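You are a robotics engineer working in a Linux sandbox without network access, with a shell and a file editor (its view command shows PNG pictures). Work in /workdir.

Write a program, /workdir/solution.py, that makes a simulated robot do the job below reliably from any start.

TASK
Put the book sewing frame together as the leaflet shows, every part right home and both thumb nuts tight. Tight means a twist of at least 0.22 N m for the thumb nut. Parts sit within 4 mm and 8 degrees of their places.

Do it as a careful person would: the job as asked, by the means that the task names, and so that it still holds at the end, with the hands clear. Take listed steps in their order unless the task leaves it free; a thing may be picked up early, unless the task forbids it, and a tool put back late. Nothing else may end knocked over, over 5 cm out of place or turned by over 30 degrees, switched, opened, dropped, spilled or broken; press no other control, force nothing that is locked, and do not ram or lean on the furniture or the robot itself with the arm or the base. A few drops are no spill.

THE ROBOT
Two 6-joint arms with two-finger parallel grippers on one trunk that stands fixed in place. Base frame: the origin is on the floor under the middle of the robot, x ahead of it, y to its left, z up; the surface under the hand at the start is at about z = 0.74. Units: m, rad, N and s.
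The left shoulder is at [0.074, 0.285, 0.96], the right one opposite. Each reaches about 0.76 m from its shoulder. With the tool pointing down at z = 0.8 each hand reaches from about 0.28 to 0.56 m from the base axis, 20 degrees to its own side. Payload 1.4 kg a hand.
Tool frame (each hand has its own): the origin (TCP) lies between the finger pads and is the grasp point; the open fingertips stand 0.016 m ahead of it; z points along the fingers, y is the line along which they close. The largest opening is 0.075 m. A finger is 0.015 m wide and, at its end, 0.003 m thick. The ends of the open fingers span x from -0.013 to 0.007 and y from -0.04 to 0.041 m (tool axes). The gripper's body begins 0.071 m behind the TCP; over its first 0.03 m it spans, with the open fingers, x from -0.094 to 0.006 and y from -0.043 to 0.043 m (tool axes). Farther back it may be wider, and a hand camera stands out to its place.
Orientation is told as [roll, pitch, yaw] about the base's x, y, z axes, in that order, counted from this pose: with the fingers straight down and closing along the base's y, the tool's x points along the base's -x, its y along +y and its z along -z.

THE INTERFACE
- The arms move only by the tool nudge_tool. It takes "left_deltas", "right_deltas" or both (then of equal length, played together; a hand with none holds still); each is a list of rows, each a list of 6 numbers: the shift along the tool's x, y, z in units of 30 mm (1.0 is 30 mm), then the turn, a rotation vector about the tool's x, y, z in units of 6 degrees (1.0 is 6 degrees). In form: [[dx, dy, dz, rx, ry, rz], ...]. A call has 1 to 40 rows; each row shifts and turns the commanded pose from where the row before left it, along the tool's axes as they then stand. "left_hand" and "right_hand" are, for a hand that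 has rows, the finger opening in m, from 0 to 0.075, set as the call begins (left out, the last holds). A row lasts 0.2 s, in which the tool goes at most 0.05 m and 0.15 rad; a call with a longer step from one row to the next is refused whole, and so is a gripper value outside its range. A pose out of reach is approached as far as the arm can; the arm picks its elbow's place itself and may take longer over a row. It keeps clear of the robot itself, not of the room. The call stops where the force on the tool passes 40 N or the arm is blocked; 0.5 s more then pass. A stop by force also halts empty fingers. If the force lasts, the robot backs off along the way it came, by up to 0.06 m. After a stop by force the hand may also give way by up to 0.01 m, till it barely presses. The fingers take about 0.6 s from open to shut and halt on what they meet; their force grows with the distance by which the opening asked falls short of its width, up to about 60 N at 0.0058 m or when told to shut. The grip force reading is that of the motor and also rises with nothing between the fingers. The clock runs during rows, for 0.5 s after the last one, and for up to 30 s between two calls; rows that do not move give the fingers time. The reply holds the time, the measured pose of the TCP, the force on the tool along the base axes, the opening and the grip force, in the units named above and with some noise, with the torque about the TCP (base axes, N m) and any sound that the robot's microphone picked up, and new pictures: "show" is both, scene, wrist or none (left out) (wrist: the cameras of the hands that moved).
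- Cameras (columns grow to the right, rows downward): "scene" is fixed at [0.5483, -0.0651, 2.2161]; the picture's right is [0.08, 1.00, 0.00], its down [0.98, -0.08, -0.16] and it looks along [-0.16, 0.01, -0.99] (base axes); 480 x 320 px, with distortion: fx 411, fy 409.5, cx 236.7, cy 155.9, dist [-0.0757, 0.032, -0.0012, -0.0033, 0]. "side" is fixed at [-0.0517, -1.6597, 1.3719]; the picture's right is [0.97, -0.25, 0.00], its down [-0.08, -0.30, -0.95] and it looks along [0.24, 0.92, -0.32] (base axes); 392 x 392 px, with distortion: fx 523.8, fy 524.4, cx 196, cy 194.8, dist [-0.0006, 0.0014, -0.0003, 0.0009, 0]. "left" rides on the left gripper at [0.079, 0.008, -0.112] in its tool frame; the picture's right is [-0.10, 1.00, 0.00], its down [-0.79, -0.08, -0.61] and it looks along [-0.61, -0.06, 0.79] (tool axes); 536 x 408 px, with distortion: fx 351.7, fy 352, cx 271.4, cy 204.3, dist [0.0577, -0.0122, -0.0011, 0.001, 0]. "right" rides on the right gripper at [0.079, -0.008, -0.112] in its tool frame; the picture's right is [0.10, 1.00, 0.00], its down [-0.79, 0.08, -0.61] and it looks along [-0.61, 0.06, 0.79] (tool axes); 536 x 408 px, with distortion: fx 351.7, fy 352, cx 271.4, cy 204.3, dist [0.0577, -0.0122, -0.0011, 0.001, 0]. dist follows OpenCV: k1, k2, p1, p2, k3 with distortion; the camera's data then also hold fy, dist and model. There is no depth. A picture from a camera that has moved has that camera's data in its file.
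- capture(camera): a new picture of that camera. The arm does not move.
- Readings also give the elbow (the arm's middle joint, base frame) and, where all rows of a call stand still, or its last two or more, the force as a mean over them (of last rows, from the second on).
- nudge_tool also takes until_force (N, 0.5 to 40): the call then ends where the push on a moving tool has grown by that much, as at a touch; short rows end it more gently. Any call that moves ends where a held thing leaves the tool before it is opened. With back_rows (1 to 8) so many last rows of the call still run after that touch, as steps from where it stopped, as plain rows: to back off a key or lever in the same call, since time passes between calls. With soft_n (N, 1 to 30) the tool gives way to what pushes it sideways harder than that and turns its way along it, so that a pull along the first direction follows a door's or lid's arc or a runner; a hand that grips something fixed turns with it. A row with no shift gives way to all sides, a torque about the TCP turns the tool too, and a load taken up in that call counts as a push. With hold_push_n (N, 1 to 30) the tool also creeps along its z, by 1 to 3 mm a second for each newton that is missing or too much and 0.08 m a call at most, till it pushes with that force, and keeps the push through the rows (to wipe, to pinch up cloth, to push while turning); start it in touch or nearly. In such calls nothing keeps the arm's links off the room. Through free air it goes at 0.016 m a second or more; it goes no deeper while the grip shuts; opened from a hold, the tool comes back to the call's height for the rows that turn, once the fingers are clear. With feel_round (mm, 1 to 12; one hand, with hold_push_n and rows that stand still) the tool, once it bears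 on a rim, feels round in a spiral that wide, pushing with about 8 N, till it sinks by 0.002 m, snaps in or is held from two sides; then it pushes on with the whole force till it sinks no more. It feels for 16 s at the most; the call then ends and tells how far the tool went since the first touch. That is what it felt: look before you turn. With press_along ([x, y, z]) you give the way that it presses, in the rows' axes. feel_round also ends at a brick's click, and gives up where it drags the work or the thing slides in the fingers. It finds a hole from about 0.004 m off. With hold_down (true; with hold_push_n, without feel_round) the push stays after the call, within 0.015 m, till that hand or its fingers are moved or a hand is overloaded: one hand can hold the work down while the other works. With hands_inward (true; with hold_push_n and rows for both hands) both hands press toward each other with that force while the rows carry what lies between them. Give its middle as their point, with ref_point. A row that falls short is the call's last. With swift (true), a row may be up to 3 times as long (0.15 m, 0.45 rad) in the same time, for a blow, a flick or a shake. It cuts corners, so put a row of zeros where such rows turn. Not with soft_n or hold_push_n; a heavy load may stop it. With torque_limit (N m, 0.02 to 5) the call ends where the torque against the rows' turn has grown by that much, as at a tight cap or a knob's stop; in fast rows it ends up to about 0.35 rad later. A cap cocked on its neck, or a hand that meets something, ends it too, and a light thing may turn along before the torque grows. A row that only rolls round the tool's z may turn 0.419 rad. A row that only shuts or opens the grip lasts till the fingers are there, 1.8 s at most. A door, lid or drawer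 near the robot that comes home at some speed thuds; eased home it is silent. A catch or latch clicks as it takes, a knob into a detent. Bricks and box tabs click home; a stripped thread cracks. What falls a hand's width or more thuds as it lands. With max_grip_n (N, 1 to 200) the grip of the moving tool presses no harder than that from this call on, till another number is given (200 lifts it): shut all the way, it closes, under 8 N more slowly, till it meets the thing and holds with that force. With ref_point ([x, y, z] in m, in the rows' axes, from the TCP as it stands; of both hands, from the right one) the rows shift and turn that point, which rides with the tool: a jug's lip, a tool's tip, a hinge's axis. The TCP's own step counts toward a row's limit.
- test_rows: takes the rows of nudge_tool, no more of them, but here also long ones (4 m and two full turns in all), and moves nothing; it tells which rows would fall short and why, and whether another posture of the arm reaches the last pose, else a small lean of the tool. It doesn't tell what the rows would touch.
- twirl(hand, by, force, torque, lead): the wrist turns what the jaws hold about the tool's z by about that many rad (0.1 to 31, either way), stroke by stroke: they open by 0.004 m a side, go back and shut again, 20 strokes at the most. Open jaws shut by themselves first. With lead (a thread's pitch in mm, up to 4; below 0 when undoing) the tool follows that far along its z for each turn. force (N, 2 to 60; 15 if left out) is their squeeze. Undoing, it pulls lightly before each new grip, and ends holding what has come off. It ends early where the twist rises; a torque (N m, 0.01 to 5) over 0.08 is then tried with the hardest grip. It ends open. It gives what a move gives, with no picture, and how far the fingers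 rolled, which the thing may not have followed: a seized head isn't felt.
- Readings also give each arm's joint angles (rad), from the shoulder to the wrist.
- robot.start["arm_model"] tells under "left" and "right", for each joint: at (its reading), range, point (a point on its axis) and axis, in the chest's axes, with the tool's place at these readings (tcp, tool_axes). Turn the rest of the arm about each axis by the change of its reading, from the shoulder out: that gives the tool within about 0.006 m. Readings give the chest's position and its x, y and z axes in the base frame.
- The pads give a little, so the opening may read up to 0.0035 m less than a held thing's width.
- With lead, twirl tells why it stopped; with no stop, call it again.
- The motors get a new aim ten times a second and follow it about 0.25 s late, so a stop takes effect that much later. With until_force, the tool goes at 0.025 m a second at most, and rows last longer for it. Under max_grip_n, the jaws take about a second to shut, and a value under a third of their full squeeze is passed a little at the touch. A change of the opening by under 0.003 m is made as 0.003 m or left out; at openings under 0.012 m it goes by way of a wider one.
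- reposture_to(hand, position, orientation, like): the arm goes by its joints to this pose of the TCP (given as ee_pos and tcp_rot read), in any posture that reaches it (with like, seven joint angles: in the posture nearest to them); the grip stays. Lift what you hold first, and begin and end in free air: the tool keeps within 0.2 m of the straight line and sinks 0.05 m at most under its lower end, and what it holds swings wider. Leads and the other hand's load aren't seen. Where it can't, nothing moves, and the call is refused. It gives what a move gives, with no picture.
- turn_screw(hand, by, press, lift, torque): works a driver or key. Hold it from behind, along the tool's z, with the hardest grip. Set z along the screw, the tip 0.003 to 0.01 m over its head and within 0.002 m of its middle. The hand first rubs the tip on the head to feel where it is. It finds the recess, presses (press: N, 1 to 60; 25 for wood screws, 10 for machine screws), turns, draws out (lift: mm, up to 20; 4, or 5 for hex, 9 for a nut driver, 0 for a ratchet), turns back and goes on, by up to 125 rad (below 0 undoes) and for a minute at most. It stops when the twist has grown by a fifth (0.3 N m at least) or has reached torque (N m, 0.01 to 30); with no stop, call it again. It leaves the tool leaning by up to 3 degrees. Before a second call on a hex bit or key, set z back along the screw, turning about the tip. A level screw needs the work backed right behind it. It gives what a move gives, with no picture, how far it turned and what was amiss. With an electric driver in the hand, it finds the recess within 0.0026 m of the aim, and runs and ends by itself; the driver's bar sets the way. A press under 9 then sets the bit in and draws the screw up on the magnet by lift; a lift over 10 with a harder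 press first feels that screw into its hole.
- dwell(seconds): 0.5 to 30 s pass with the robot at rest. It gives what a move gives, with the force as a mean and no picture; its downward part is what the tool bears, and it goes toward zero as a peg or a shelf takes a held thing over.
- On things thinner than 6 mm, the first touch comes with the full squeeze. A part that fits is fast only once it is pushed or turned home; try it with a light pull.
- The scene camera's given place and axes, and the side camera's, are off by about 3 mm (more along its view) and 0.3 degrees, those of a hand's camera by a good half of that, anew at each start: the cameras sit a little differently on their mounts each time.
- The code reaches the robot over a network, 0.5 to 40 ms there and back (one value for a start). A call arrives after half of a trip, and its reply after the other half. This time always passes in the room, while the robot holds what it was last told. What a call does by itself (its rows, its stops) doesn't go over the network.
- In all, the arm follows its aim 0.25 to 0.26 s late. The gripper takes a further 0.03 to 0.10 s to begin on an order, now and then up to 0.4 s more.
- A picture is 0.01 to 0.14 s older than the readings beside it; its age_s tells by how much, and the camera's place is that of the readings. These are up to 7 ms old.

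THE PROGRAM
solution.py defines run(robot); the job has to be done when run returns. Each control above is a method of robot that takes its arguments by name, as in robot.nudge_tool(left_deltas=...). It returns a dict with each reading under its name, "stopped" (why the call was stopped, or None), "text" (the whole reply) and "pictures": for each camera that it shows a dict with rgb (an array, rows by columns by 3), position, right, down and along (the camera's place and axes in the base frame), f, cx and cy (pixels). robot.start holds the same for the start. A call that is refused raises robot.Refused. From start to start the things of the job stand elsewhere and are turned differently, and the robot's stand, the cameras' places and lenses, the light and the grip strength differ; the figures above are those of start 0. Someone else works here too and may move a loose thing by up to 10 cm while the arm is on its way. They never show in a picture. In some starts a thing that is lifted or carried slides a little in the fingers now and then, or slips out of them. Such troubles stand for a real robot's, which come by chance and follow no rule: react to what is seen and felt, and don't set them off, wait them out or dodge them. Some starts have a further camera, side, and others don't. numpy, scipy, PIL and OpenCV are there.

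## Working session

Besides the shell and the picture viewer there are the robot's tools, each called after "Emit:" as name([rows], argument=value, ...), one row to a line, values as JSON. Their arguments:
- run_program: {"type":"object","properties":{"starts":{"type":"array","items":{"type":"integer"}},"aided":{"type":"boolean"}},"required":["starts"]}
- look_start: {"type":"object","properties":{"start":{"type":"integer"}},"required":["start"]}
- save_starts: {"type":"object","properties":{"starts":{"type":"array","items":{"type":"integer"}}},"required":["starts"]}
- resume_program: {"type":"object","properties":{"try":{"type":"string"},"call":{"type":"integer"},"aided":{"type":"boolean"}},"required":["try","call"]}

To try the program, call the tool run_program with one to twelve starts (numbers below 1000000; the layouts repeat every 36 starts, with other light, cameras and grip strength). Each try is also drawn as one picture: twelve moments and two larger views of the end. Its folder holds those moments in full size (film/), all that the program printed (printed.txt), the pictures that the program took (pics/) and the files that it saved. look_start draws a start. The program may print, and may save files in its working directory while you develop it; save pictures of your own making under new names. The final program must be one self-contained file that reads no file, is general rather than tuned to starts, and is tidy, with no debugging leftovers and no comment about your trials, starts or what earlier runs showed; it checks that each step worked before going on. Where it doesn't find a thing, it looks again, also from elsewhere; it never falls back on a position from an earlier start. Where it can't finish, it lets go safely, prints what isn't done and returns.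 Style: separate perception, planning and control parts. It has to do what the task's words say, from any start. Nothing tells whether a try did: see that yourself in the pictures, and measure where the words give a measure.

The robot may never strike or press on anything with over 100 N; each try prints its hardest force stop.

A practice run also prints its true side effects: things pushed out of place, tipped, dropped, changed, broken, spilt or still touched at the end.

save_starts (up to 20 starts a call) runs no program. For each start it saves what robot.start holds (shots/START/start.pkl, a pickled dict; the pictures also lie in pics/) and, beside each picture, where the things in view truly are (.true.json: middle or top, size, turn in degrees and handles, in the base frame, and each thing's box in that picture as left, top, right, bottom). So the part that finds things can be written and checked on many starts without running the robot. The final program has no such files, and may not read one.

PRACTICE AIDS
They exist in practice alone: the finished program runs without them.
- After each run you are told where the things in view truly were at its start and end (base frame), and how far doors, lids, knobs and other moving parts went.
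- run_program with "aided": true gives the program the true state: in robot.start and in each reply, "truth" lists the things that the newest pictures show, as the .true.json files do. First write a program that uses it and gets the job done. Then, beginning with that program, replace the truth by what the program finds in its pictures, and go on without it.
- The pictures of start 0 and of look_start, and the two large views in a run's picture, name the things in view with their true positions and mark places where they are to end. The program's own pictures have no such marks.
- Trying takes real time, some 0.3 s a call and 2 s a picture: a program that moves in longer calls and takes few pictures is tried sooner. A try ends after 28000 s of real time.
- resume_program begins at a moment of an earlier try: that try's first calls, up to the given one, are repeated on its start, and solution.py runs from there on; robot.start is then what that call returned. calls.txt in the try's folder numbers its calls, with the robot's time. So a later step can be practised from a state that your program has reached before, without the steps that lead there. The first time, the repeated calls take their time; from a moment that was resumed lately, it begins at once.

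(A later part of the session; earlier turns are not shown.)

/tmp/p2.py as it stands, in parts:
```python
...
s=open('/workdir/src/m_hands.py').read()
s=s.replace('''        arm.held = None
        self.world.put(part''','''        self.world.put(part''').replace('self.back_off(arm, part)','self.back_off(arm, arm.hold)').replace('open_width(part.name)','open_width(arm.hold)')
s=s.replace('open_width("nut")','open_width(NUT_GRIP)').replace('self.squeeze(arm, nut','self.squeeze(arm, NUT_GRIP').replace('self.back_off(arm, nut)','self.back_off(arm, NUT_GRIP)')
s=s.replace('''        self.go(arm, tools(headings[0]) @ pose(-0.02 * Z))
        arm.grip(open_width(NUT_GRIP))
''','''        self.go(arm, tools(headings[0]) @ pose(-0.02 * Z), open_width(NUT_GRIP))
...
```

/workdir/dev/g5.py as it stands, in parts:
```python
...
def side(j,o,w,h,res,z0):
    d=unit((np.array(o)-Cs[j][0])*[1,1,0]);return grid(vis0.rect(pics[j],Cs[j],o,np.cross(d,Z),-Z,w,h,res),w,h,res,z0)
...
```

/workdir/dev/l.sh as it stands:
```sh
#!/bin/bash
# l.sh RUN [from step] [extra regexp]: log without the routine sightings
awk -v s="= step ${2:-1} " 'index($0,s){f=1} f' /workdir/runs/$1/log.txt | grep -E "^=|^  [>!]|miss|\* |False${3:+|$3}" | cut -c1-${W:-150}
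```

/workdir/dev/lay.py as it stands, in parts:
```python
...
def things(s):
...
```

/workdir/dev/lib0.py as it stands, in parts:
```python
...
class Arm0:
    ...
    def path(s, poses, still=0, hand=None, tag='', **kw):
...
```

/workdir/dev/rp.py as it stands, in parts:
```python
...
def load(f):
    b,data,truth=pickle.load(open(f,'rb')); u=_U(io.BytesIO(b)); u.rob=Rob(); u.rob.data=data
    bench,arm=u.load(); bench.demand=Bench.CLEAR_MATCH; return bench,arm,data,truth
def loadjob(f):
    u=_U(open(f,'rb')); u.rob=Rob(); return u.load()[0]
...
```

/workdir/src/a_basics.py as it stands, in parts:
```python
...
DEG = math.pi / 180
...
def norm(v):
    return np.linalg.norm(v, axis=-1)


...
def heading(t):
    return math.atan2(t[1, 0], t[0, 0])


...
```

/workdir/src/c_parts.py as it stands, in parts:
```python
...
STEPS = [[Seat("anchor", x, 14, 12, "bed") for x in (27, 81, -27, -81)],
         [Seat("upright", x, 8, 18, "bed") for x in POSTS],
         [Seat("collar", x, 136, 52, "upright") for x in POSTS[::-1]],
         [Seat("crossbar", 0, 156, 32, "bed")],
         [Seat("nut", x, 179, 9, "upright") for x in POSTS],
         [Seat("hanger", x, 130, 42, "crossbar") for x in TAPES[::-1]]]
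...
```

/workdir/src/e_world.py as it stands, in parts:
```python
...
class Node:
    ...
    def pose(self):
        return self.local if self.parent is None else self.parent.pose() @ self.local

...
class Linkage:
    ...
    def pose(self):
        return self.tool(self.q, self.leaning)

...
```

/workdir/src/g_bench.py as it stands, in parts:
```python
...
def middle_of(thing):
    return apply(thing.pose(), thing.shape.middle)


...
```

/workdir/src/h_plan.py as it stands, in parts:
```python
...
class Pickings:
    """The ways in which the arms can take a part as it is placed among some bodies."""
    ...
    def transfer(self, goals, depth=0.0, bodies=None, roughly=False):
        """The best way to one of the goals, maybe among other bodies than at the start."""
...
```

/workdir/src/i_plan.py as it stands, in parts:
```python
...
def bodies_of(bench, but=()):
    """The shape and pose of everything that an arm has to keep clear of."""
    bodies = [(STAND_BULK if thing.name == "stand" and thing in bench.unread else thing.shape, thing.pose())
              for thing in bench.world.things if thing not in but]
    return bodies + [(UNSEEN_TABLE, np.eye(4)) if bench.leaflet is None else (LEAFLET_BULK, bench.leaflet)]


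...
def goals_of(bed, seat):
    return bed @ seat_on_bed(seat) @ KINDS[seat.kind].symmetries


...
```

```bash
cd /workdir && cat > dev/tr.py <<'E'
# tr.py run first last 'name' ... : truth of named things nearest to the held part, look by look
exec(open('/workdir/dev/rp.py').read())
run,a,b=sys.argv[1],int(sys.argv[2]),int(sys.argv[3]); at=None
for n in range(a,b+1):
    f=f'/workdir/runs/{run}/l{n:03d}.pkl'
    if not os.path.exists(f): continue
    bench,arm,data,truth=load(f)
    for x in bench.arms.values():
        if x.held: at=middle_of(x.held)
    o=f'{n}{arm.side[0]}'
    for name in sys.argv[4:]:
        t=min((x for x in truth if name in x['name'] and 'centre' in x),key=lambda x:norm(at-x['centre']),default=None)
        if t: o+=f" | {name} {np.array(t['centre'])*1e3} t{t['tilt']} y{t['yaw']}"
    print(o)
E
python dev/tr.py 031_start22 145 174 nut upright crossbar; cat src/k_arm.py
```

```text
145l | nut [416. 152. 962.] t5 y25.0 | upright [414. 151. 838.] t0 y-87.0 | crossbar [419.  19. 904.] t0 y-88.0
146l | nut [415. 153. 946.] t5 y25.0 | upright [414. 151. 838.] t0 y-87.0 | crossbar [419.  19. 904.] t0 y-88.0
147l | nut [414. 151. 947.] t4 y24.0 | upright [414. 151. 838.] t0 y-87.0 | crossbar [419.  19. 904.] t0 y-88.0
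148l | nut [414. 151. 948.] t4 y24.0 | upright [414. 151. 838.] t0 y-87.0 | crossbar [419.  19. 904.] t0 y-88.0
149r | nut [414. 151. 948.] t4 y24.0 | upright [414. 151. 838.] t0 y-87.0 | crossbar [419.  19. 904.] t0 y-88.0
150l | nut [414. 151. 948.] t4 y24.0 | upright [414. 151. 838.] t0 y-87.0 | crossbar [419.  19. 904.] t0 y-88.0
151r | nut [415. 150. 946.] t2 y22.0 | upright [414. 151. 838.] t0 y-87.0 | crossbar [419.  20. 904.] t0 y-88.0
152l | nut [415. 150. 946.] t2 y22.0 | upright [414. 151. 838.] t0 y-87.0 | crossbar [419.  20. 904.] t0 y-88.0
153r | nut [413. 150. 944.] t3 y22.0 | upright [414. 151. 838.] t0 y-87.0 | crossbar [419.  20. 904.] t0 y-88.0
154l | nut [413. 150. 944.] t3 y22.0 | upright [414. 151. 838.] t0 y-87.0 | crossbar [419.  20. 904.] t0 y-88.0
155r | nut [415. 150. 944.] t2 y22.0 | upright [414. 151. 838.] t0 y-87.0 | crossbar [419.  20. 904.] t0 y-88.0
156l | nut [415. 150. 944.] t2 y22.0 | upright [414. 151. 838.] t0 y-87.0 | crossbar [419.  20. 904.] t0 y-88.0
157r | nut [414. 148. 942.] t3 y22.0 | upright [414. 150. 838.] t1 y-87.0 | crossbar [419.  19. 904.] t0 y-87.0
158l | nut [414. 148. 942.] t3 y22.0 | upright [414. 150. 838.] t1 y-87.0 | crossbar [419.  19. 904.] t0 y-87.0
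159r | nut [415. 149. 941.] t3 y22.0 | upright [414. 151. 838.] t0 y-88.0 | crossbar [419.  20. 904.] t0 y-88.0
160l | nut [415. 149. 941.] t3 y22.0 | upright [414. 151. 838.] t0 y-88.0 | crossbar [419.  20. 904.] t0 y-88.0
161r | nut [413. 150. 943.] t3 y21.0 | upright [414. 151. 838.] t0 y-88.0 | crossbar [419.  20. 904.] t0 y-88.0
162l | nut [413. 150. 943.] t3 y21.0 | upright [414. 151. 838.] t0 y-88.0 | crossbar [419.  20. 904.] t0 y-88.0
163r | nut [416. 149. 946.] t3 y22.0 | upright [414. 151. 838.] t0 y-88.0 | crossbar [419.  20. 904.] t0 y-88.0
164l | nut [416. 149. 946.] t3 y22.0 | upright [414. 151. 838.] t0 y-88.0 | crossbar [419.  20. 904.] t0 y-88.0
165r | nut [416. 149. 946.] t3 y23.0 | upright [414. 151. 838.] t0 y-88.0 | crossbar [419.  20. 904.] t0 y-88.0
166l | nut [416. 149. 946.] t3 y23.0 | upright [414. 151. 838.] t0 y-88.0 | crossbar [419.  19. 904.] t0 y-88.0
167r | nut [413. 151. 931.] t1 y21.0 | upright [413. 151. 838.] t0 y-88.0 | crossbar [419.  19. 904.] t0 y-87.0
168l | nut [413. 151. 931.] t1 y21.0 | upright [413. 151. 838.] t0 y-88.0 | crossbar [419.  19. 904.] t0 y-87.0
169r | nut [413. 151. 928.] t0 y24.0 | upright [413. 151. 838.] t0 y-86.0 | crossbar [418.  20. 904.] t0 y-87.0
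170l | nut [413. 151. 928.] t0 y24.0 | upright [413. 151. 838.] t0 y-86.0 | crossbar [418.  20. 904.] t0 y-87.0
171l | nut [413. 151. 928.] t0 y24.0 | upright [413. 151. 838.] t0 y-86.0 | crossbar [419.  20. 904.] t0 y-87.0
172l | nut [413. 151. 928.] t0 y24.0 | upright [413. 151. 838.] t0 y-86.0 | crossbar [419.  20. 904.] t0 y-87.0
173l | nut [413. 151. 928.] t0 y24.0 | upright [413. 151. 838.] t0 y-86.0 | crossbar [419.  20. 904.] t0 y-87.0
174l | nut [409. 153. 954.] t1 y24.0 | upright [408. 153. 863.] t1 y-86.0 | crossbar [416.  21. 918.] t5 y-87.0
# ======================================================================================================
# Control
# ======================================================================================================

ROW_UNITS = np.array([0.03] * 3 + [6 * DEG] * 3)
STIFFNESS = np.array([80.0, 80, 80, 10, 10, 10])
SCATTER = np.array([2.0, 3.0, 4.5, 3.2, 2.3, 2.6]) * 1e-3


def read_tool(reply, side):
    turn = Rotation.from_euler("xyz", reply[side + "_tcp_rot"]).as_matrix()
    return pose(reply[side + "_ee_pos"], turn @ FINGERS_DOWN)


class Lag:
    """Learns how far each joint trails its aim: a bias, and friction against the way it goes."""

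    DOUBT = np.array([[1, 3, 3, 3, 2, 1], [1.5, 4, 4, 3, 2, 2]]).T * 1e-3

    def __init__(self):
        self.parts = np.array([np.zeros(6), [6, 6.5, 15, 11, 11.7, 11.5]]).T * 1e-3
        self.covariance = self.DOUBT[:, :, None] ** 2 * np.eye(2)

    def lead(self, q, change):
        """How far past its goal each joint has to be aimed to make this change. Friction grows with the load."""
        upper, fore, wrist = np.cumsum(q[1:4])
        hand = math.sin(wrist) * (1 + math.cos(q[4])) / 2
        loads = np.abs([0, 2.3 * (hand + 4 * math.sin(fore - 0.25) + 6.5 * math.sin(upper)), 0, 10 * hand, 0, 0])
        return self.parts[:, 0] + (self.parts[:, 1] + loads * 1e-3) * np.clip(change / 0.0005, -1, 1)

    def forget(self, distance):
        self.covariance += min(1.0, distance / 0.25) * ((0.7 * self.DOUBT[:, :, None]) ** 2 * np.eye(2) - self.covariance)

    def learn(self, change, miss):
        for k in np.flatnonzero(abs(change) > 0.0005):
            row = np.array([1, np.sign(change[k])])
            cross = self.covariance[k] @ row
            gain = cross / (row @ cross + SCATTER[k] ** 2)
            self.parts[k] += gain * np.clip(miss[k], -0.012, 0.012)
            self.covariance[k] -= np.outer(gain, cross)


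class Arm:
    """Drives one arm by its joints, aiming past each goal by the lag that the joint's friction takes up."""

    SLOP = spread(0.7, 0.2)

    def __init__(self, robot, world, side):
        self.robot, self.world, self.side = robot, world, side
        base = np.add(robot.start["chest position"], robot.start["arm_model"][side]["point"][0])
        self.kinematics = Kinematics([base[0], base[1], robot.start["chest position"][2]])
        self.linkage = Linkage(world, self.kinematics)
        self.hand = world.put(Node(world, side), self.linkage, np.eye(4), self.SLOP)
        self.held, self.hold = None, None
        self.bound_for, self.shunned = None, []
        self.lag = Lag()
        self.command = read_tool(robot.start, side)
        self.aim = self.linkage.q = self.kinematics.joints(self.command)
        self.in_step = False
        self._read(robot.start)

    @property
    def q(self):
        return self.linkage.q

    def tool(self):
        return self.hand.pose()

    def spans(self, grip):
        """Whether the fingers stand as far apart as they would in a grip."""
        return abs(self.opening + 1.3 * MM - grip.width) < 2.5 * MM

    def balls(self):
        return np.vstack([*placed_balls(self.tool(), hand_balls(self.opening)), arm_balls(self.kinematics, self.q)])

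    def joints(self, tool):
        """The joint readings that put the hand at a pose near its present one."""
        tool = tool @ inverse(self.hand.local)
        q = self.linkage.joints(tool, self.linkage.leaning)
        if np.isnan(q).any():
            raise Setback(f"the {self.side} arm does not reach")
        return self._past_play(q)

    def _past_play(self, q):
        leaning = np.clip(self.linkage.leaning + (q - self.q) / 0.0005, -1, 1)
        return np.clip(q + Linkage.PLAY * (leaning - self.linkage.leaning), LOWEST_JOINTS - 0.03, HIGHEST_JOINTS + 0.02)

    def _read(self, reply):
        q = self.kinematics.joints(read_tool(reply, self.side))
        moved = np.nan_to_num(q - self.q)
        self.linkage.leaning = np.clip(self.linkage.leaning + moved / np.maximum(Linkage.PLAY, 0.002), -1, 1)
        self.linkage.q = self.q + moved
        self.world.fade(self.hand, 0.96 * math.exp(-norm(moved) / 0.8), self.SLOP)
        self.opening = reply[self.side + "_width"]
        self.reply = reply

    def synchronise(self):
        """Gives the robot the commanded pose outright, since rows only tell it changes."""
        angles = Rotation.from_matrix(self.command[:3, :3] @ FINGERS_DOWN).as_euler("xyz")
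        try:
            self._read(self.robot.reposture_to(hand=self.side, position=self.command[:3, 3].tolist(),
                                               orientation=angles.tolist()))
            self.in_step = True
        except self.robot.Refused:
            pass

    def lose_step(self):
        self.aim, self.command, self.in_step = self.q, self.kinematics.tool(self.q), False

    def send(self, aims, still=0, opening=None, **options):
        """Plays joint aims, a row for each. Returns False where the robot ended the call early."""
        rows = []
        for aim in aims:
            aim = np.clip(aim, LOWEST_JOINTS - [0, 0, 0.1, 0.05, 0.08, 0.06], HIGHEST_JOINTS + 0.04)
            twist = twist_between(self.command, self.kinematics.tool(aim))
            count = math.ceil(max(norm(twist[:3]) / 0.045, norm(twist[3:]) / 0.14, 1e-6))
            for k in range(count):
                tool = self.kinematics.tool(self.aim + (aim - self.aim) * (k + 1) / count)
                rows.append((twist_between(self.command, tool) / ROW_UNITS).tolist())
                self.command = tool
            self.aim = aim
        rows += [[0.0] * 6] * still
        if opening is not None:
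            options[self.side + "_hand"] = float(opening)
        for k in range(0, len(rows), 40):
            self._read(self.robot.nudge_tool(**{self.side + "_deltas": rows[k:k + 40]}, **options))
            if self.reply["stopped"] or "out of reach" in self.reply["text"]:
                self.lose_step()
                return False
        return True

    def offset_for(self, point, force, torque=(0, 0, 0)):
        """How far the aim has to be shifted for the hand to exert a force and a torque at a point."""
        wrench = np.concatenate([force, torque + np.cross(point - self.tool()[:3, 3], force)])
        return self.kinematics.jacobian(self.q).T @ wrench / STIFFNESS

    def twist(self):
        """The clockwise torque of the hand: the mean of what the robot reckons and what the roll's lag tells."""
        by_lag = STIFFNESS[5] * (self.aim - self.q - self.lag.lead(self.q, 1))[5] / -self.tool()[2, 2]
        return (by_lag + self.reply[self.side + "_torque"][2]) / 2

    def follow(self, path, still=1, extra=0.0, learn=True, **options):
        """Moves through joint angles, a row for each."""
        changes = np.diff([self.q, *path], axis=0)
        aims = [q + self.lag.lead(q, change) + extra for q, change in zip(path, changes)]
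        before = self.q
        if not self.send(aims, still, **options):
            raise Setback(f"the {self.side} arm stopped: {self.reply['stopped'] or 'out of reach'}")
        self.lag.forget(way_length(before, self.q) + 0.003)
        if learn:
            self.lag.learn(changes[-1], path[-1] - self.q)

    def line(self, tool, step=0.008, **options):
        start = self.tool()
        twist = twist_between(start, tool)
        count = max(1, math.ceil(max(norm(twist[:3]) / step, norm(twist[3:]) / 0.1)))
        self.follow([self.joints(start @ from_twist(twist * (k + 1) / count)) for k in range(count)], **options)

    def effects(self, point):
        """How a point that rides with the hand shifts and turns with each joint."""
        return adjoint(pose(self.tool()[:3, 3] - point)) @ self.linkage.jacobian()

    def settle(self, tool, point, weights, tries=3):
        """Steps toward a pose, by as few joints as will do, till the weighted miss at a point of the hand is under 1."""
        subsets = np.array(list(itertools.product((0, 1), repeat=6)))
        for _ in range(tries):
            now = self.tool()
            miss = weights @ np.concatenate([apply(tool, point) - apply(now, point), rot_vector(tool @ inverse(now))])
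            if norm(miss) < 1:
                return True
            effects = (weights @ self.effects(apply(now, point))) * subsets[:, None]
            changes = np.linalg.pinv(effects) @ miss * subsets
            left = norm((effects @ changes[..., None])[..., 0] - miss) ** 2 + 0.5 * ((effects * SCATTER) ** 2).sum((1, 2))
            self.follow([self._past_play(self.q + changes[1 + left[1:].argmin()])])
        return False

    def dip(self, point, depth):
        """Lowers a point by the shoulder alone, so that friction keeps the other joints just where they are."""
        change = -np.eye(6)[1] * depth / self.effects(point)[2, 1]
        self.follow([self.q + change * share for share in ((0.35, 0.7, 1) if depth > 0 else (1,))], learn=False)

    def grip(self, opening, still=3, **options):
        """Lets the joints go slack, and moves the fingers if an opening is given."""
        self.send([self.q + self.lag.lead(self.q, 0)], still, opening, **options)
```

```bash
cd /workdir && cat src/h_plan.py src/i_plan.py
```

```text
# ======================================================================================================
# Planning
# ======================================================================================================

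LOWEST_JOINTS = np.array([-1.9, -0.9, 0.47, -1.46, -1.4, -1.98])
HIGHEST_JOINTS = np.array([1.9, 1.95, 2.72, 1.49, 1.4, 1.98])
EASY_JOINTS = np.array([[-1.5, -0.5, 1.5, -1.1, -0.3, -1.4], [1.5, 1.6, 2.4, 1.2, 0.3, 1.4]])
TRUNK = Shape(BLACK, 1000).box((0, 0, 830), (326, 860, 126)).cylinder(130, 0, 860).cylinder(80, 860, 1700)
FAR = 0.04


class Room:
    """Tells how far groups of balls are from a set of bodies, each a shape with its pose."""

    def __init__(self, bodies):
        solids = [(placed @ pose(solid.centre), *solid[1:]) for shape, placed in bodies for solid in shape.solids]
        placed, self.half, self.round = (np.array(column) for column in zip(*solids))
        self.back = inverse(placed)

    @staticmethod
    def _distance(points, half, is_round):
        x, y, z = np.moveaxis(abs(points), -1, 0)
        x, y = np.where(is_round, np.sqrt(x * x + y * y), x), np.where(is_round, 0, y)
        x, y, z = x - half[..., 0], y - half[..., 1], z - half[..., 2]
        return np.sqrt(sum(np.maximum(d, 0) ** 2 for d in (x, y, z))) + np.minimum(np.maximum(np.maximum(x, y), z), 0)

    def clearance(self, balls):
        """For balls[case, group, member], the least distance in each case, up to FAR."""
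        middles = balls[..., :3].mean(2)
        radii = (norm(balls[..., :3] - middles[:, :, None]) + balls[..., 3]).max(2)
        rough = self._distance(apply(self.back, middles.reshape(-1, 3)), self.half[:, None], self.round[:, None])
        rough = rough.reshape(-1, *radii.shape)
        solid, case, group = np.nonzero(rough - radii < np.minimum((rough + radii).min((0, 2)), FAR)[:, None])
        near, least = balls[case, group], np.full(len(balls), FAR)
        fine = self._distance(apply(self.back[solid], near[..., :3]), self.half[solid, None], self.round[solid, None])
        np.minimum.at(least, case, (fine - near[..., 3]).min(1))
        return least


def shape_balls(shape, placed):
    points = apply(placed, shape.surface[np.linspace(0, len(shape.surface) - 1, 84).astype(int)])
    points = points[np.argsort(points[:, np.ptp(points, axis=0).argmax()])]
    return np.column_stack([points, np.zeros(84)]).reshape(-1, 14, 4)


def way_length(a, b):
    return norm((b - a) * [0.45, 0.4, 0.35, 0.25, 0.2, 0.14])


class Planner:
    """Postures and paths for one arm among the given bodies, with its fingers so far open and maybe a load."""

    def __init__(self, arm, level, bodies, opening, load=None, reserve=0.08):
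        self.arm, self.level, self.reserve = arm, level, reserve
        self.room, self.trunk = Room([(TRUNK, np.eye(4))] + bodies), Room([(TRUNK, np.eye(4))])
        self.bare = hand_balls(opening)
        self.hand = np.concatenate([self.bare, shape_balls(*load)]) if load else self.bare

    def joints(self, tools):
        q = self.arm.linkage.joints(tools)
        return np.where(((q > LOWEST_JOINTS) & (q < HIGHEST_JOINTS)).all(-1, keepdims=True), q, np.nan)

    def strain(self, tools):
        """How awkward the postures for these tool poses are; infinite at the joints' limits."""
        q = self.arm.linkage.joints(tools)
        low, high = EASY_JOINTS
        beyond = np.maximum((low - q) / (low - LOWEST_JOINTS), (q - high) / (HIGHEST_JOINTS - high)).clip(0)
        troubled = sum(1.2 * np.exp(-(norm(q - posture) / 0.35) ** 2) for posture in self.arm.shunned)
        return np.where((beyond < 1 - self.reserve).all(-1), beyond ** 2 @ [1, 1, 3.5, 1, 1, 1] + troubled, np.inf)

    def clearance(self, q):
        hand = placed_balls(self.arm.linkage.tool(q), self.hand)
        limbs = arm_balls(self.arm.kinematics, q)
        balls = np.concatenate([hand, limbs[:, None]], 1)
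        as_read = placed_balls(self.arm.kinematics.tool(q), self.bare[:-1])
        few = hand[:, :, 10, None]
        own = norm(few[..., :3] - limbs[:, None, :4, :3]) - few[..., 3] - limbs[:, None, :4, 3]
        return np.min([self.room.clearance(balls), (balls[..., 2] - balls[..., 3]).min((1, 2)) - self.level + 0.003,
                       1.3 * (self.trunk.clearance(as_read) - 0.006), own.min((1, 2)) - 0.01], 0)

    def crowding(self, tools):
        """How tight it gets for tools[case, stage]; infinite where the arm would touch something."""
        gaps = self.clearance(self.arm.linkage.joints(tools.reshape(-1, 4, 4))).reshape(tools.shape[:2])
        return np.where(gaps.min(1) > 0.03 * self.reserve - 0.001, (np.maximum(1 - gaps / 0.01, 0) ** 2).mean(1), np.inf)

    def cheapest(self, tools, costs, roughly=False):
        """The cost and the index of the best of tools[case, stage]; roughly, by the postures alone."""
        costs = costs + self.strain(tools).mean(1)
        if roughly:
            return costs.min(), costs.argmin()
        order, best = np.argsort(costs), (np.inf, 0)
        for first in range(0, len(order), 16):
            some = order[first:first + 16]
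            some = some[costs[some] < best[0]]
            if not len(some):
                break
            best = min(best, *zip(costs[some] + self.crowding(tools[some]), some))
        return best

    def route(self, end):
        """Postures, one for each row, on a free way from where the arm is to the end; None if there is none."""
        ways = (self._way(np.array([self.arm.q, end]), margin) for margin in (0.022, 0.012, 0.005, 0))
        return next((self._paced(way) for way in ways if way), None)

    def _way(self, ends, margin):
        gaps = np.maximum(self.clearance(ends), [-0.03, -0.002])

        def joined(a, b):
            path = np.linspace(a, b, math.ceil(way_length(a, b) / 0.008) + 2)[1:]
            need = (gaps - 0.0015 + 0.12 * way_length(path[:, None], ends)).min(1).clip(max=margin)
            return all((self.clearance(path[k::4]) >= need[k::4]).all() for k in range(min(4, len(path))))

        if joined(*ends):
            return list(ends)
        outs = [[[q]] + [[q, up] for up in self._raised(q) if joined(q, up)] for q in ends]
        pairs = sorted(itertools.product(*outs), key=lambda pair: self._total(pair[0] + pair[1][::-1]))
        return next((a + b[::-1] for a, b in pairs[1:] if joined(a[-1], b[-1])), None) or self._explore(outs, joined)

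    @staticmethod
    def _total(way):
        return sum(map(way_length, way, way[1:]))

    def _raised(self, q):
        """Postures above and behind the given one."""
        tool = self.arm.linkage.tool(q)
        back, aside = -tool[:3, 2], np.cross(tool[:3, 1], Z)
        shifts = np.array([0.025 * Z, 0.06 * Z, 0.13 * Z, 0.03 * back, 0.08 * back, 0.02 * Z - 0.08 * aside, 0.04 * (aside + Z)])
        options = [option for option in self.joints(pose(shifts) @ tool) if np.isfinite(option).all()]
        return options + [np.clip(q - [0, lift, -bend, 0, 0, 0], LOWEST_JOINTS, HIGHEST_JOINTS)
                          for lift, bend in ((0.25, 0), (0.5, 0.1), (0.9, 0.3))]

    def _explore(self, trees, joined):
        """Grows random trees from both ends till they meet, and then cuts the corners."""
        chance = np.random.default_rng(0)
        ends = np.array([tree[0][0] for tree in trees])
        low = np.maximum(ends.min(0) - [0.4, 1.0, 0.6, 0.8, 0.6, 0.6], LOWEST_JOINTS)
        high = np.minimum(ends.max(0) + [0.4, 0.1, 0.6, 0.4, 0.6, 0.6], HIGHEST_JOINTS)
        for turn in range(400):
            mine, theirs, aim = trees[turn % 2], trees[1 - turn % 2], chance.uniform(low, high)
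            branch = mine[way_length(np.array([b[-1] for b in mine]), aim).argmin()]
            q = branch[-1] + (aim - branch[-1]) * min(1, chance.uniform(0.03, 0.15) / way_length(branch[-1], aim))
            if not joined(branch[-1], q):
                continue
            mine.append(branch + [q])
            other = theirs[way_length(np.array([b[-1] for b in theirs]), q).argmin()]
            if joined(q, other[-1]):
                way, kept = (mine[-1] + other[::-1])[::1 - 2 * (turn % 2)], [0]
                while kept[-1] < len(way) - 1:
                    k = kept[-1]
                    kept.append(next(n for n in range(len(way) - 1, k, -1) if n == k + 1 or joined(way[k], way[n])))
                return [way[k] for k in kept]
        return None

    def _paced(self, way):
        """Spaces the rows of a way: short ones near things and toward its end."""
        path = np.vstack([way[0]] + [np.linspace(a, b, math.ceil(way_length(a, b) / 0.006) + 2)[1:]
                                     for a, b in zip(way, way[1:])])
        steps = way_length(path[:-1], path[1:])
        pace = np.clip(1.4 * minimum_filter1d(self.clearance(path[1:]), 7), 0.012, 0.05)
        pace = np.minimum(pace, 0.004 + 0.8 * np.cumsum(steps[::-1])[::-1])
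        times = np.concatenate([[0], np.cumsum(steps / pace + 1e-9)])
        rows = np.linspace(0, times[-1], math.ceil(times[-1]) + 1)[1:]
        return np.column_stack([np.interp(rows, times, joint) for joint in path.T])


# ------------------------------------------------------------------------------------------------------
# Taking parts from one place to another
# ------------------------------------------------------------------------------------------------------

Transfer = namedtuple("Transfer", "cost arm grip grasp goal")
NO_TRANSFER = Transfer(np.inf, None, None, None, None)
APPROACH = 0.045
LIFT = 0.03
OVERHEAD = 0.022
LENS = np.array([79, 0, -112]) * MM
PAD_TIP, PAD_MIDLINE = np.array([-0.5, 0, 15]) * MM, unit([-0.35, 0, -1])


def grasps(kind, grip, placed, step=0.12):
    """Tool poses, in a part's frame, for taking it as it lies, and a cost for each."""
    lines, up = np.vstack([grip.lines, np.negative(grip.lines)]), placed[2, :3]
    options = list(itertools.product(lines[abs(lines @ up) < 0.4], np.arange(-0.72, 0.9, step), grip.holds))
    if not options:
        return np.zeros((0, 4, 4)), np.zeros(0)
    lines, tilts, holds = (np.array(column) for column in zip(*options))
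    ahead = unit(np.cross(lines, up))
    axes = np.stack([ahead, lines, np.cross(ahead, lines)], -1) @ rot_y(-tilts) @ FINGERS_DOWN
    rise = up @ axes
    corners = np.vstack([FINGER_END, FINGER_KNEE]) + Y * grip.opening / 2 - PAD_TIP
    lowest = (rise @ np.vstack([corners, corners * [1, -1, 1]]).T).min(1)
    height = holds * MM @ up - (KINDS[kind].shape.surface @ up).min()
    below = np.minimum(0.009, np.maximum(height - 0.0025, 0.8 * height))
    spots = PAD_TIP + PAD_MIDLINE * ((below + lowest) / (rise @ PAD_MIDLINE))[:, None]
    tools, costs = pose(holds * MM, axes) @ pose(-spots), 8 * (lines @ up) ** 2 + (holds[:, 0] / 60) ** 2
    if grip.stretch is None:
        return tools[spots[:, 2] < 0.018], (costs + 2 + 20 * grip.width)[spots[:, 2] < 0.018]
    bearing = holds[:, None] * [MM, MM, 0] + (np.arange(*grip.stretch)[:, None] + 0.5) * MM * Z
    x, _, z = np.moveaxis(apply(inverse(tools), bearing), -1, 0) / MM
    covered = ((x < 5.5) & (z < 14) & (x > 0.83 * z - 18.5)).sum(1)
    sole_out_of_view = np.maximum((inverse(tools)[:, :3, 3] - LENS) @ [1, 0, 0.25], 0) * (up[2] > -0.5)
    return tools[covered >= 5], (costs + 2 / np.maximum(covered, 1) + 20 * sole_out_of_view)[covered >= 5]


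def staged(tools, rises, backs):
    """For each tool pose, the same raised and the same drawn back along the fingers."""
    return np.stack([pose(rise * Z) @ tools for rise in rises] + [tools @ pose(-back * Z) for back in backs], -3)


def plan_placing(planner, tools, costs, goals, depth, roughly=False):
    """The cost, the grasp and the goal with which a part is best set down, or slid down by a depth."""
    placings = (goals[:, None] @ tools).reshape(-1, 4, 4)
    costs = np.tile(costs, len(goals)) + 0.6 * (placings[:, 2, 0] + 0.25) ** 2
    able = np.flatnonzero(placings[:, 2, 2] < -0.15)
    if not len(able):
        return np.inf, None, None
    short = pose(min(0.005, depth / 4) * Z) @ placings[able]
    cost, k = planner.cheapest(staged(short, (0, depth + OVERHEAD), (0.025,)), costs[able], roughly)
    return cost, tools[able[k] % len(tools)], goals[able[k] // len(tools)]


class Pickings:
    """The ways in which the arms can take a part as it is placed among some bodies."""

    def __init__(self, bench, kind, placed, bodies, any_grip=False):
        self.level, self.ways = bench.level, []
        for grip in KINDS[kind].grips[:None if any_grip else 1]:
            tools, costs = grasps(kind, grip, placed, 0.12 if abs(placed[2, 2]) > 0.9 and len(grip.lines) > 1 else 0.04)
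            stages = staged(placed @ tools, (0, LIFT), (APPROACH / 2, APPROACH))
            for arm in bench.arms.values():
                planner = Planner(arm, self.level, bodies, grip.opening)
                total = costs + planner.strain(stages).mean(1)
                able = total < 2 + min((way[-1].min() for way in self.ways if way[1] is not grip), default=np.inf)
                if able.any():
                    total[able] += planner.crowding(stages[able])
                    able &= np.isfinite(total)
                if able.any():
                    self.ways.append((planner, grip, tools[able], total[able]))

    def transfer(self, goals, depth=0.0, bodies=None, roughly=False):
        """The best way to one of the goals, maybe among other bodies than at the start."""
        options = [NO_TRANSFER]
        for planner, grip, tools, costs in self.ways:
            planner = Planner(planner.arm, self.level, bodies, grip.opening) if bodies else planner
            cost, grasp, goal = plan_placing(planner, tools, costs, goals, depth, roughly)
            options.append(Transfer(cost, planner.arm, grip, grasp, goal))
        return min(options, key=lambda option: option.cost)


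# ------------------------------------------------------------------------------------------------------
# Laying the work out
# ------------------------------------------------------------------------------------------------------

LEAFLET_BULK = functools.reduce(lambda shape, k: shape.box((80 + 16 * k, 0, 23 * k), (250 - 32 * k, 450, 46 * k)),
                                range(1, 7), Shape(ANY, 1000))
BED_BULK = Shape(ANY, 1000).box((0, 0, 13), (345, 175, 26))
STAND_BULK = Shape(ANY, 1000).box((0, 0, 105), (190, 135, 210))
UNSEEN_TABLE = Shape(ANY, 1000).box((700, 0, 840), (800, 1600, 210))
HAND_BULK = Shape(ANY, 1000).box((-44, 0, -125), (104, 125, 170)).box((-18, 0, -12), (52, 100, 56)).box((55, 0, -122), (110, 60, 46))
LIMB_BULK = Shape(ANY, 1000).cylinder(90, -42, 42)
PARKED = np.array([1.55, -0.25, 1.75, 1.25, 0, 0])
STROKE_STEP = 0.125


def bodies_of(bench, but=()):
    """The shape and pose of everything that an arm has to keep clear of."""
    bodies = [(STAND_BULK if thing.name == "stand" and thing in bench.unread else thing.shape, thing.pose())
              for thing in bench.world.things if thing not in but]
    return bodies + [(UNSEEN_TABLE, np.eye(4)) if bench.leaflet is None else (LEAFLET_BULK, bench.leaflet)]


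def frame_bodies(bed, seat):
    """The frame on a bed at this pose, as it stands when a seat is the last of its step to be filled."""
    done = SEATS[:max(k for k, other in enumerate(SEATS) if other.kind == seat.kind) + 1]
    return [(KINDS["bed"].shape, bed)] + [(KINDS[other.kind].shape, bed @ seat_on_bed(other)) for other in done if other != seat]


def goals_of(bed, seat):
    return bed @ seat_on_bed(seat) @ KINDS[seat.kind].symmetries


def gaps(bodies, shape, poses):
    """How far a shape is from the bodies at each of the poses."""
    return Room(bodies).clearance(placed_balls(poses, np.pad(shape.surface[None, ::2], ((0, 0), (0, 0), (0, 1)))))


def other_arm_bodies(bench, arm):
    other, = (other for other in bench.arms.values() if other is not arm)
    return [(HAND_BULK, other.tool())] + [(LIMB_BULK, pose(ball[:3])) for ball in arm_balls(other.kinematics, other.q)]


def plan_view(bench, point, distance, arms, earlier, slant):
    """An arm and a tool pose, tilted by about the slant, from which its camera sees a point; if possible from
    elsewhere than the earlier places."""
    best, things = (np.inf, None, None), [(thing.shape, thing.pose()) for thing in bench.world.things]
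    for arm in arms:
        others = other_arm_bodies(bench, arm)
        planner, screens = Planner(arm, bench.level, bodies_of(bench) + others, WIDEST), Room([(TRUNK, np.eye(4))] + things + others[1:])
        mount = bench.eyes.cameras[arm.side].local
        yaw, tilt, reach = (a.ravel() for a in np.meshgrid(np.arange(24) * 15 * DEG, np.linspace(-0.3, 0.6, 7), (1, 1.15, 1.3)))
        target = apply(mount, unit([0, -0.2, 1]) * distance * reach[:, None])
        tools = pose(point, rot_z(yaw) @ rot_y(-slant - tilt) @ FINGERS_DOWN) @ pose(-target)
        eyes = apply(tools, mount[:3, 3])
        costs = planner.strain(tools) + tilt ** 2 + 3 * (reach - 1)
        costs += sum(2 * np.exp(-(norm(eyes - eye) / (0.4 * distance)) ** 2) for eye in earlier)
        costs += 0.5 * np.nan_to_num(way_length(arm.q, arm.linkage.joints(tools)))
        for k in np.argsort(costs):
            if costs[k] >= best[0]:
                break
            q, sight = planner.joints(tools[k]), np.linspace(eyes[k], point + 0.015 * Z, 40)[:-6]
            if planner.clearance(q[None])[0] > 0.03 and screens.clearance(np.pad(sight, ((0, 0), (0, 1)))[None, None])[0] > 0.012:
                best = (costs[k], arm, tools[k])
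    return best[1:]


def plan_strokes(bench, place, bodies):
    """The cost, the arm, the grasp and the headings of the best stroke for turning a nut down at a place."""
    tools, _ = grasps("nut", NUT_GRIP, np.eye(4))
    tools = tools[(tools[:, 1, 1] > 0.999) & (tools[:, 0, 2] > -0.01)][::2][:3]
    headings = np.arange(math.pi, -math.pi, -STROKE_STEP)
    options = [(np.inf, None, None, None)]
    for arm, grasp in itertools.product(bench.arms.values(), tools):
        planner = Planner(arm, bench.level, bodies, NUT_GRIP.opening)
        stages = staged(pose(place, rot_z(headings)) @ grasp, (0,), (0.02,))
        q = planner.joints(stages)
        able = (q[..., 2] > 0.95).all(1) & (abs(q[:, 0, 3:]) < [1.35, 1.1, 1.9]).all(1)
        if able.any() and bodies:
            able[able] = planner.clearance(q[able, 0]) > 0.0015
        runs = [list(run) for ok, run in itertools.groupby(range(len(able)), able.__getitem__) if ok]
        run = max(runs, key=len, default=[])
        if len(run) > 6:
            cost = 2 / (len(run) * STROKE_STEP) + 1.5 * grasp[0, 2] ** 2 + 3 * (np.maximum(1.5 - q[run, 0, 2], 0) ** 2).mean()
            options.append((cost, arm, grasp, headings[run]))
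    return min(options, key=lambda option: option[0])


def slide(start, end, count):
    """Poses along the bed's way from one pose to another."""
    return np.array([start @ from_twist(twist_between(start, end) * share) for share in np.linspace(0, 1, count)])


def plan_bed(bench, parts):
    """Where the bed should stand, so that each part is within easy reach of its seat."""
    now, shape = bench.bed.pose(), bench.bed.shape
    stands = [(stand.shape, stand.pose()) for stand in bench.things["stand"]]
    loose = [thing for thing in bench.world.things if thing.parent is None and thing.name not in FURNITURE]
    spare = min(0.015, gaps(stands, shape, now[None])[0] - 0.001)
    bar, nuts = STEPS[3][0], STEPS[4]
    bar_grasps = grasps("crossbar", KINDS["crossbar"].grips[0], np.eye(4))
    planners = [Planner(arm, bench.level, [], WIDEST) for arm in bench.arms.values()]
    pickings = {seat: Pickings(bench, seat.kind, parts[seat].pose(), bodies_of(bench, (parts[seat],)))
                for seat in STEPS[0] + STEPS[1] if parts[seat].parent is not bench.bed}

    def costs(bed, way):
        yield min(6, *(plan_placing(p, *bar_grasps, goals_of(bed, bar), bar.depth * MM, True)[0] for p in planners))
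        for nut in nuts:
            place = (bed @ seat_on_bed(nut))[:3, 3]
            yield min(6, plan_strokes(bench, place, [])[0]) + 20 * max(0, 0.37 - place[0])
        for seat, picking in pickings.items():
            yield 0.2 * min(5, picking.transfer(goals_of(bed, seat), seat.depth * MM + 0.01, roughly=True).cost) ** 2
        for thing in loose if len(way) else ():
            yield 0.15 * (gaps([(shape, placed) for placed in way], thing.shape, thing.pose()[None])[0] < 0.02)

    moves = np.array(list(itertools.product(np.arange(-0.24, 0.061, 0.03), np.linspace(-0.12, 0.12, 9), (-0.25, 0, 0.25))))
    moves = moves[(abs(moves[:, 2]) < 4.5 * norm(moves[:, :2])) & (norm(moves) > 0.001)]
    best = (sum(costs(now, [])), now)
    for cost, (x, y, turn) in sorted(zip(0.6 + 3 * norm(moves * [1, 1.3, 0.4]), map(tuple, moves))):
        bed = pose((x, y, 0)) @ now @ pose(axes=rot_z(turn))
        way = slide(now, bed, 7)
        if gaps(stands, shape, way).min() > spare and bench.inset(apply(bed, shape.surface)).min() > 0.01:
            for cost in itertools.accumulate(costs(bed, way), initial=cost):
                if cost > best[0]:
                    break
            else:
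                best = (cost, bed)
    return best[1]


def free_spots(bench, kind, bodies, chance):
    """Poses at which a part could be laid on the table, those nearest to where an arm works best first."""
    shape, count = KINDS[kind].shape, 4000
    places = np.column_stack([chance.uniform([0.24, -0.62], [0.6, 0.62], (count, 2)), np.full(count, bench.level)])
    rest = resting(kind, *KINDS[kind].rests[0])
    spots = pose(places, rot_z(chance.uniform(0, 2 * math.pi, count))) @ pose(-apply(rest, shape.middle) * [1, 1, 0]) @ rest
    spots = spots[bench.inset(apply(spots, shape.surface[::8])).min(1) > 0.022]
    spots = spots[gaps(bodies, shape, spots) > 0.018] if len(spots) else spots
    reach = np.min([norm((spots[:, :3, 3] - arm.kinematics.base)[:, :2]) for arm in bench.arms.values()], 0)
    return spots[np.argsort(abs(reach - 0.32) + chance.uniform(0, 0.15, len(spots)))]


def plan_shift(bench, part, bodies, keep_off, onward, chance, first_choice=None):
    """A transfer that lays a part down where it is handier. onward tells the cost of going on from a pose."""
    pickings, options = Pickings(bench, part.name, part.pose(), bodies, any_grip=True), [NO_TRANSFER]
    spots = list(free_spots(bench, part.name, bodies + keep_off, chance)[:200]) if pickings.ways else []
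    for spot in spots if first_choice is None else [first_choice] + spots:
        step = pickings.transfer(spot @ KINDS[part.name].symmetries)
        if np.isfinite(step.cost):
            options.append(step._replace(cost=step.cost + min(onward(spot), 50) + norm((spot - part.pose())[:3, 3])))
        if sum(option.cost < 50 for option in options) >= 12:
            break
    return min(options, key=lambda option: option.cost)
```

```bash
cd /workdir && cat > dev/t14.py <<'E'
exec(open('/workdir/dev/rp.py').read())
for step in (2,19):
    job=loadjob(f'/workdir/runs/031_start0/s{step:02d}.pkl'); b=job.bench
    print('bed',b.bed.pose()[:3,3]*1e3,heading(b.bed.pose())/DEG,[ (middle_of(s)*1e3,heading(s.pose())/DEG) for s in b.things['stand']])
    for h in b.things['hanger']:
        if h.parent: continue
        P=Pickings(b,'hanger',h.pose(),bodies_of(b,(h,)),True)
        print(step,middle_of(h)*1e3,h.pose()[:3,2],[(w[0].arm.side,w[1].width,len(w[2]),round(w[3].min(),1)) for w in P.ways],[round(Pickings(b,'hanger',h.pose(),bodies_of(b,(h,))).transfer(goals_of(b.bed.pose(),s),0.042).cost,1) for s in STEPS[5]])
E
python dev/t14.py; W=170 dev/l.sh 031_start6 18 | awk '/= step 19/{exit} {print}' | sed 's/ \+/ /g' | head -30
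```

```text
bed [439.3 -96.9 740. ] -86.3376773783605 [(array([ 366.1, -411.5,  754. ]), -101.83653928483871), (array([405.1, 297.7, 754. ]), -105.721283314297)]
2 [ 324.9 -187.3  746.5] [ 0.  -1.   0.2] [('left', 0.02, 18, np.float64(0.3)), ('right', 0.02, 120, np.float64(0.2))] [np.float64(1.0), np.float64(0.6), np.float64(0.6), np.float64(0.7)]
2 [261.8 283.7 747.1] [0.8 0.6 0.2] [('left', 0.02, 27, np.float64(0.3))] [np.float64(0.9), np.float64(0.8), np.float64(0.7), np.float64(0.7)]
2 [ 509.1 -387.3  747. ] [0.2 1.  0.2] [('right', 0.02, 81, np.float64(0.3))] [np.float64(1.7), np.float64(1.7), np.float64(1.0), np.float64(0.9)]
2 [210.  214.4 740.6] [ 1.  -0.1  0.1] [] [inf, inf, inf, inf]
bed [442.9 -95.9 740. ] -86.3996488990454 [(array([ 371.7, -412.4,  754. ]), -101.2286005254858), (array([408.7, 298.5, 754. ]), -105.61408773704399)]
19 [265.4 284.4 746.8] [0.8 0.6 0.2] [('left', 0.02, 47, np.float64(0.3))] [np.float64(1.2), np.float64(1.2), np.float64(1.1), np.float64(1.1)]
19 [211.2 234.4 742.4] [ 1.  -0.   0.2] [] [inf, inf, inf, inf]
= step 18 fit hanger@27 c800 t1282 real 1459
 > pick c800 p185 hanger[ 421 -456 747] right w0.02 cost 1.2 endtilt 1.42
 p188r* hanger True 0.98/66 [ 0.4 0.9 -0.7] [ 1.2 -0.5 -1.7] err [-0.5 -3.2 0.4] tilt 80/79 yaw 11/11.0
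 > insert c810 p188 right crossbar[394 67 904] [ 27 0 -26]
 !! SETBACK c810 p188 the hanger cannot be fitted as it is held ['fit', 'insert']
 > put_down c811 p188 right [ 389 -431 742]
 p189r* hanger True 0.97/66 [ 0.1 -0.1 0. ] [-0.1 0.1 0.8] err [-0.2 -3.9 0. ] tilt 78/76 yaw 111/111.0
 > pick c820 p190 hanger[ 411 -421 747] right w0.02 cost 1.2 endtilt 1.42
 p193r* hanger True 0.95/68 [0.2 1.3 0.3] [ 1.2 -0. -0.1] err [-0.2 -3.3 0.8] tilt 80/79 yaw 110/110.0
 > insert c829 p193 right crossbar[394 67 904] [ 27 0 -26]
 !! SETBACK c829 p193 the hanger cannot be fitted as it is held ['fit', 'insert']
 > put_down c830 p193 right [ 350 -285 742]
 p194r* hanger True 0.96/69 [-0.1 0.5 -0. ] [ 0.6 0. -0.7] err [ 0. -3.4 -1.5] tilt 80/79 yaw 1/1.0
 > pick c839 p195 hanger[ 349 -313 747] right w0.02 cost 1.1 endtilt 0.81
 p198r* hanger True 0.73>0.91/102 [ 1.7 -3.3 -2.8] [ 4.1 0.7 16.4] err [ 1.9 -2. -5.9] tilt 83/80 yaw 3/0.0
 > insert c849 p198 right crossbar[394 67 904] [ 27 0 -26]
 p199r* hanger True 0.68>0.88/80 [-0.9 5.2 2.2] [-4. -0.1 -2.6] err [ 1.4 -3.2 0.6] tilt 4/3 yaw 92/78.0
 p200r* hanger True 0.81/80 [-0. 0. 0.] [-0.1 -0.1 -0.9] err [ 1. -3.1 1. ] tilt 0/1 yaw 94/81.0
 miss [-0.1 0.2 0.2]
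 p201r* hanger True 0.87/80 [ 0. -0.1 -0.1] [ 0.1 0. -0.7] err [ 1.1 -3.6 1. ] tilt 1/1 yaw 94/81.0
 miss [ 1.2 0.3 -0.5]
 p202r* hanger True 0.85/80 [ 0.1 -0.3 -0. ] [-0.1 -0. -0.4] err [ 1. -3.9 0.1] tilt 1/1 yaw 94/81.0
 > call_onlooker c863 p202
 p203l* hanger False 0.44>0.44/68 [ 0.2 -3. 0.3] [-2.3 -0.2 3.1] err [ 1. -3.4 -2. ] tilt 1/1 yaw 94/81.0
 p203l hanger False 0.47>0.52/68 [-0.3 0.6 0. ] [ 0.9 -0.2 -4. ] err [ 0.4 -2.9 0.4] tilt 0/0 yaw 95/94.0
 p204r* hanger True 0.88/80 [-0. 0.2 -0. ] [ 0.2 0. -0.4] err [ 1.7 -3. 0.2] tilt 1/1 yaw 93/81.0
 miss [-1. -0.5 -1.1]
 p205l* hanger True 0.56>0.50/68 [-4.3 46.8 16.7] [28.1 2.6 1.1] err [ 1.7 -2.8 0.8] tilt 2/1 yaw 87/82.0
 p205l hanger False 0.49>0.53/69 [-2.2 0.1 0.1] [ 0.6 -0.2 -4.3] err [ 1.9 -3.1 0.5] tilt 0/0 yaw 95/94.0
 p206r* hanger True 0.82/92 [ 0.1 -0.1 0.3] [-0.3 -0.1 -0.2] err [ 1.9 -3.1 0.7] tilt 2/1 yaw 87/82.0
```

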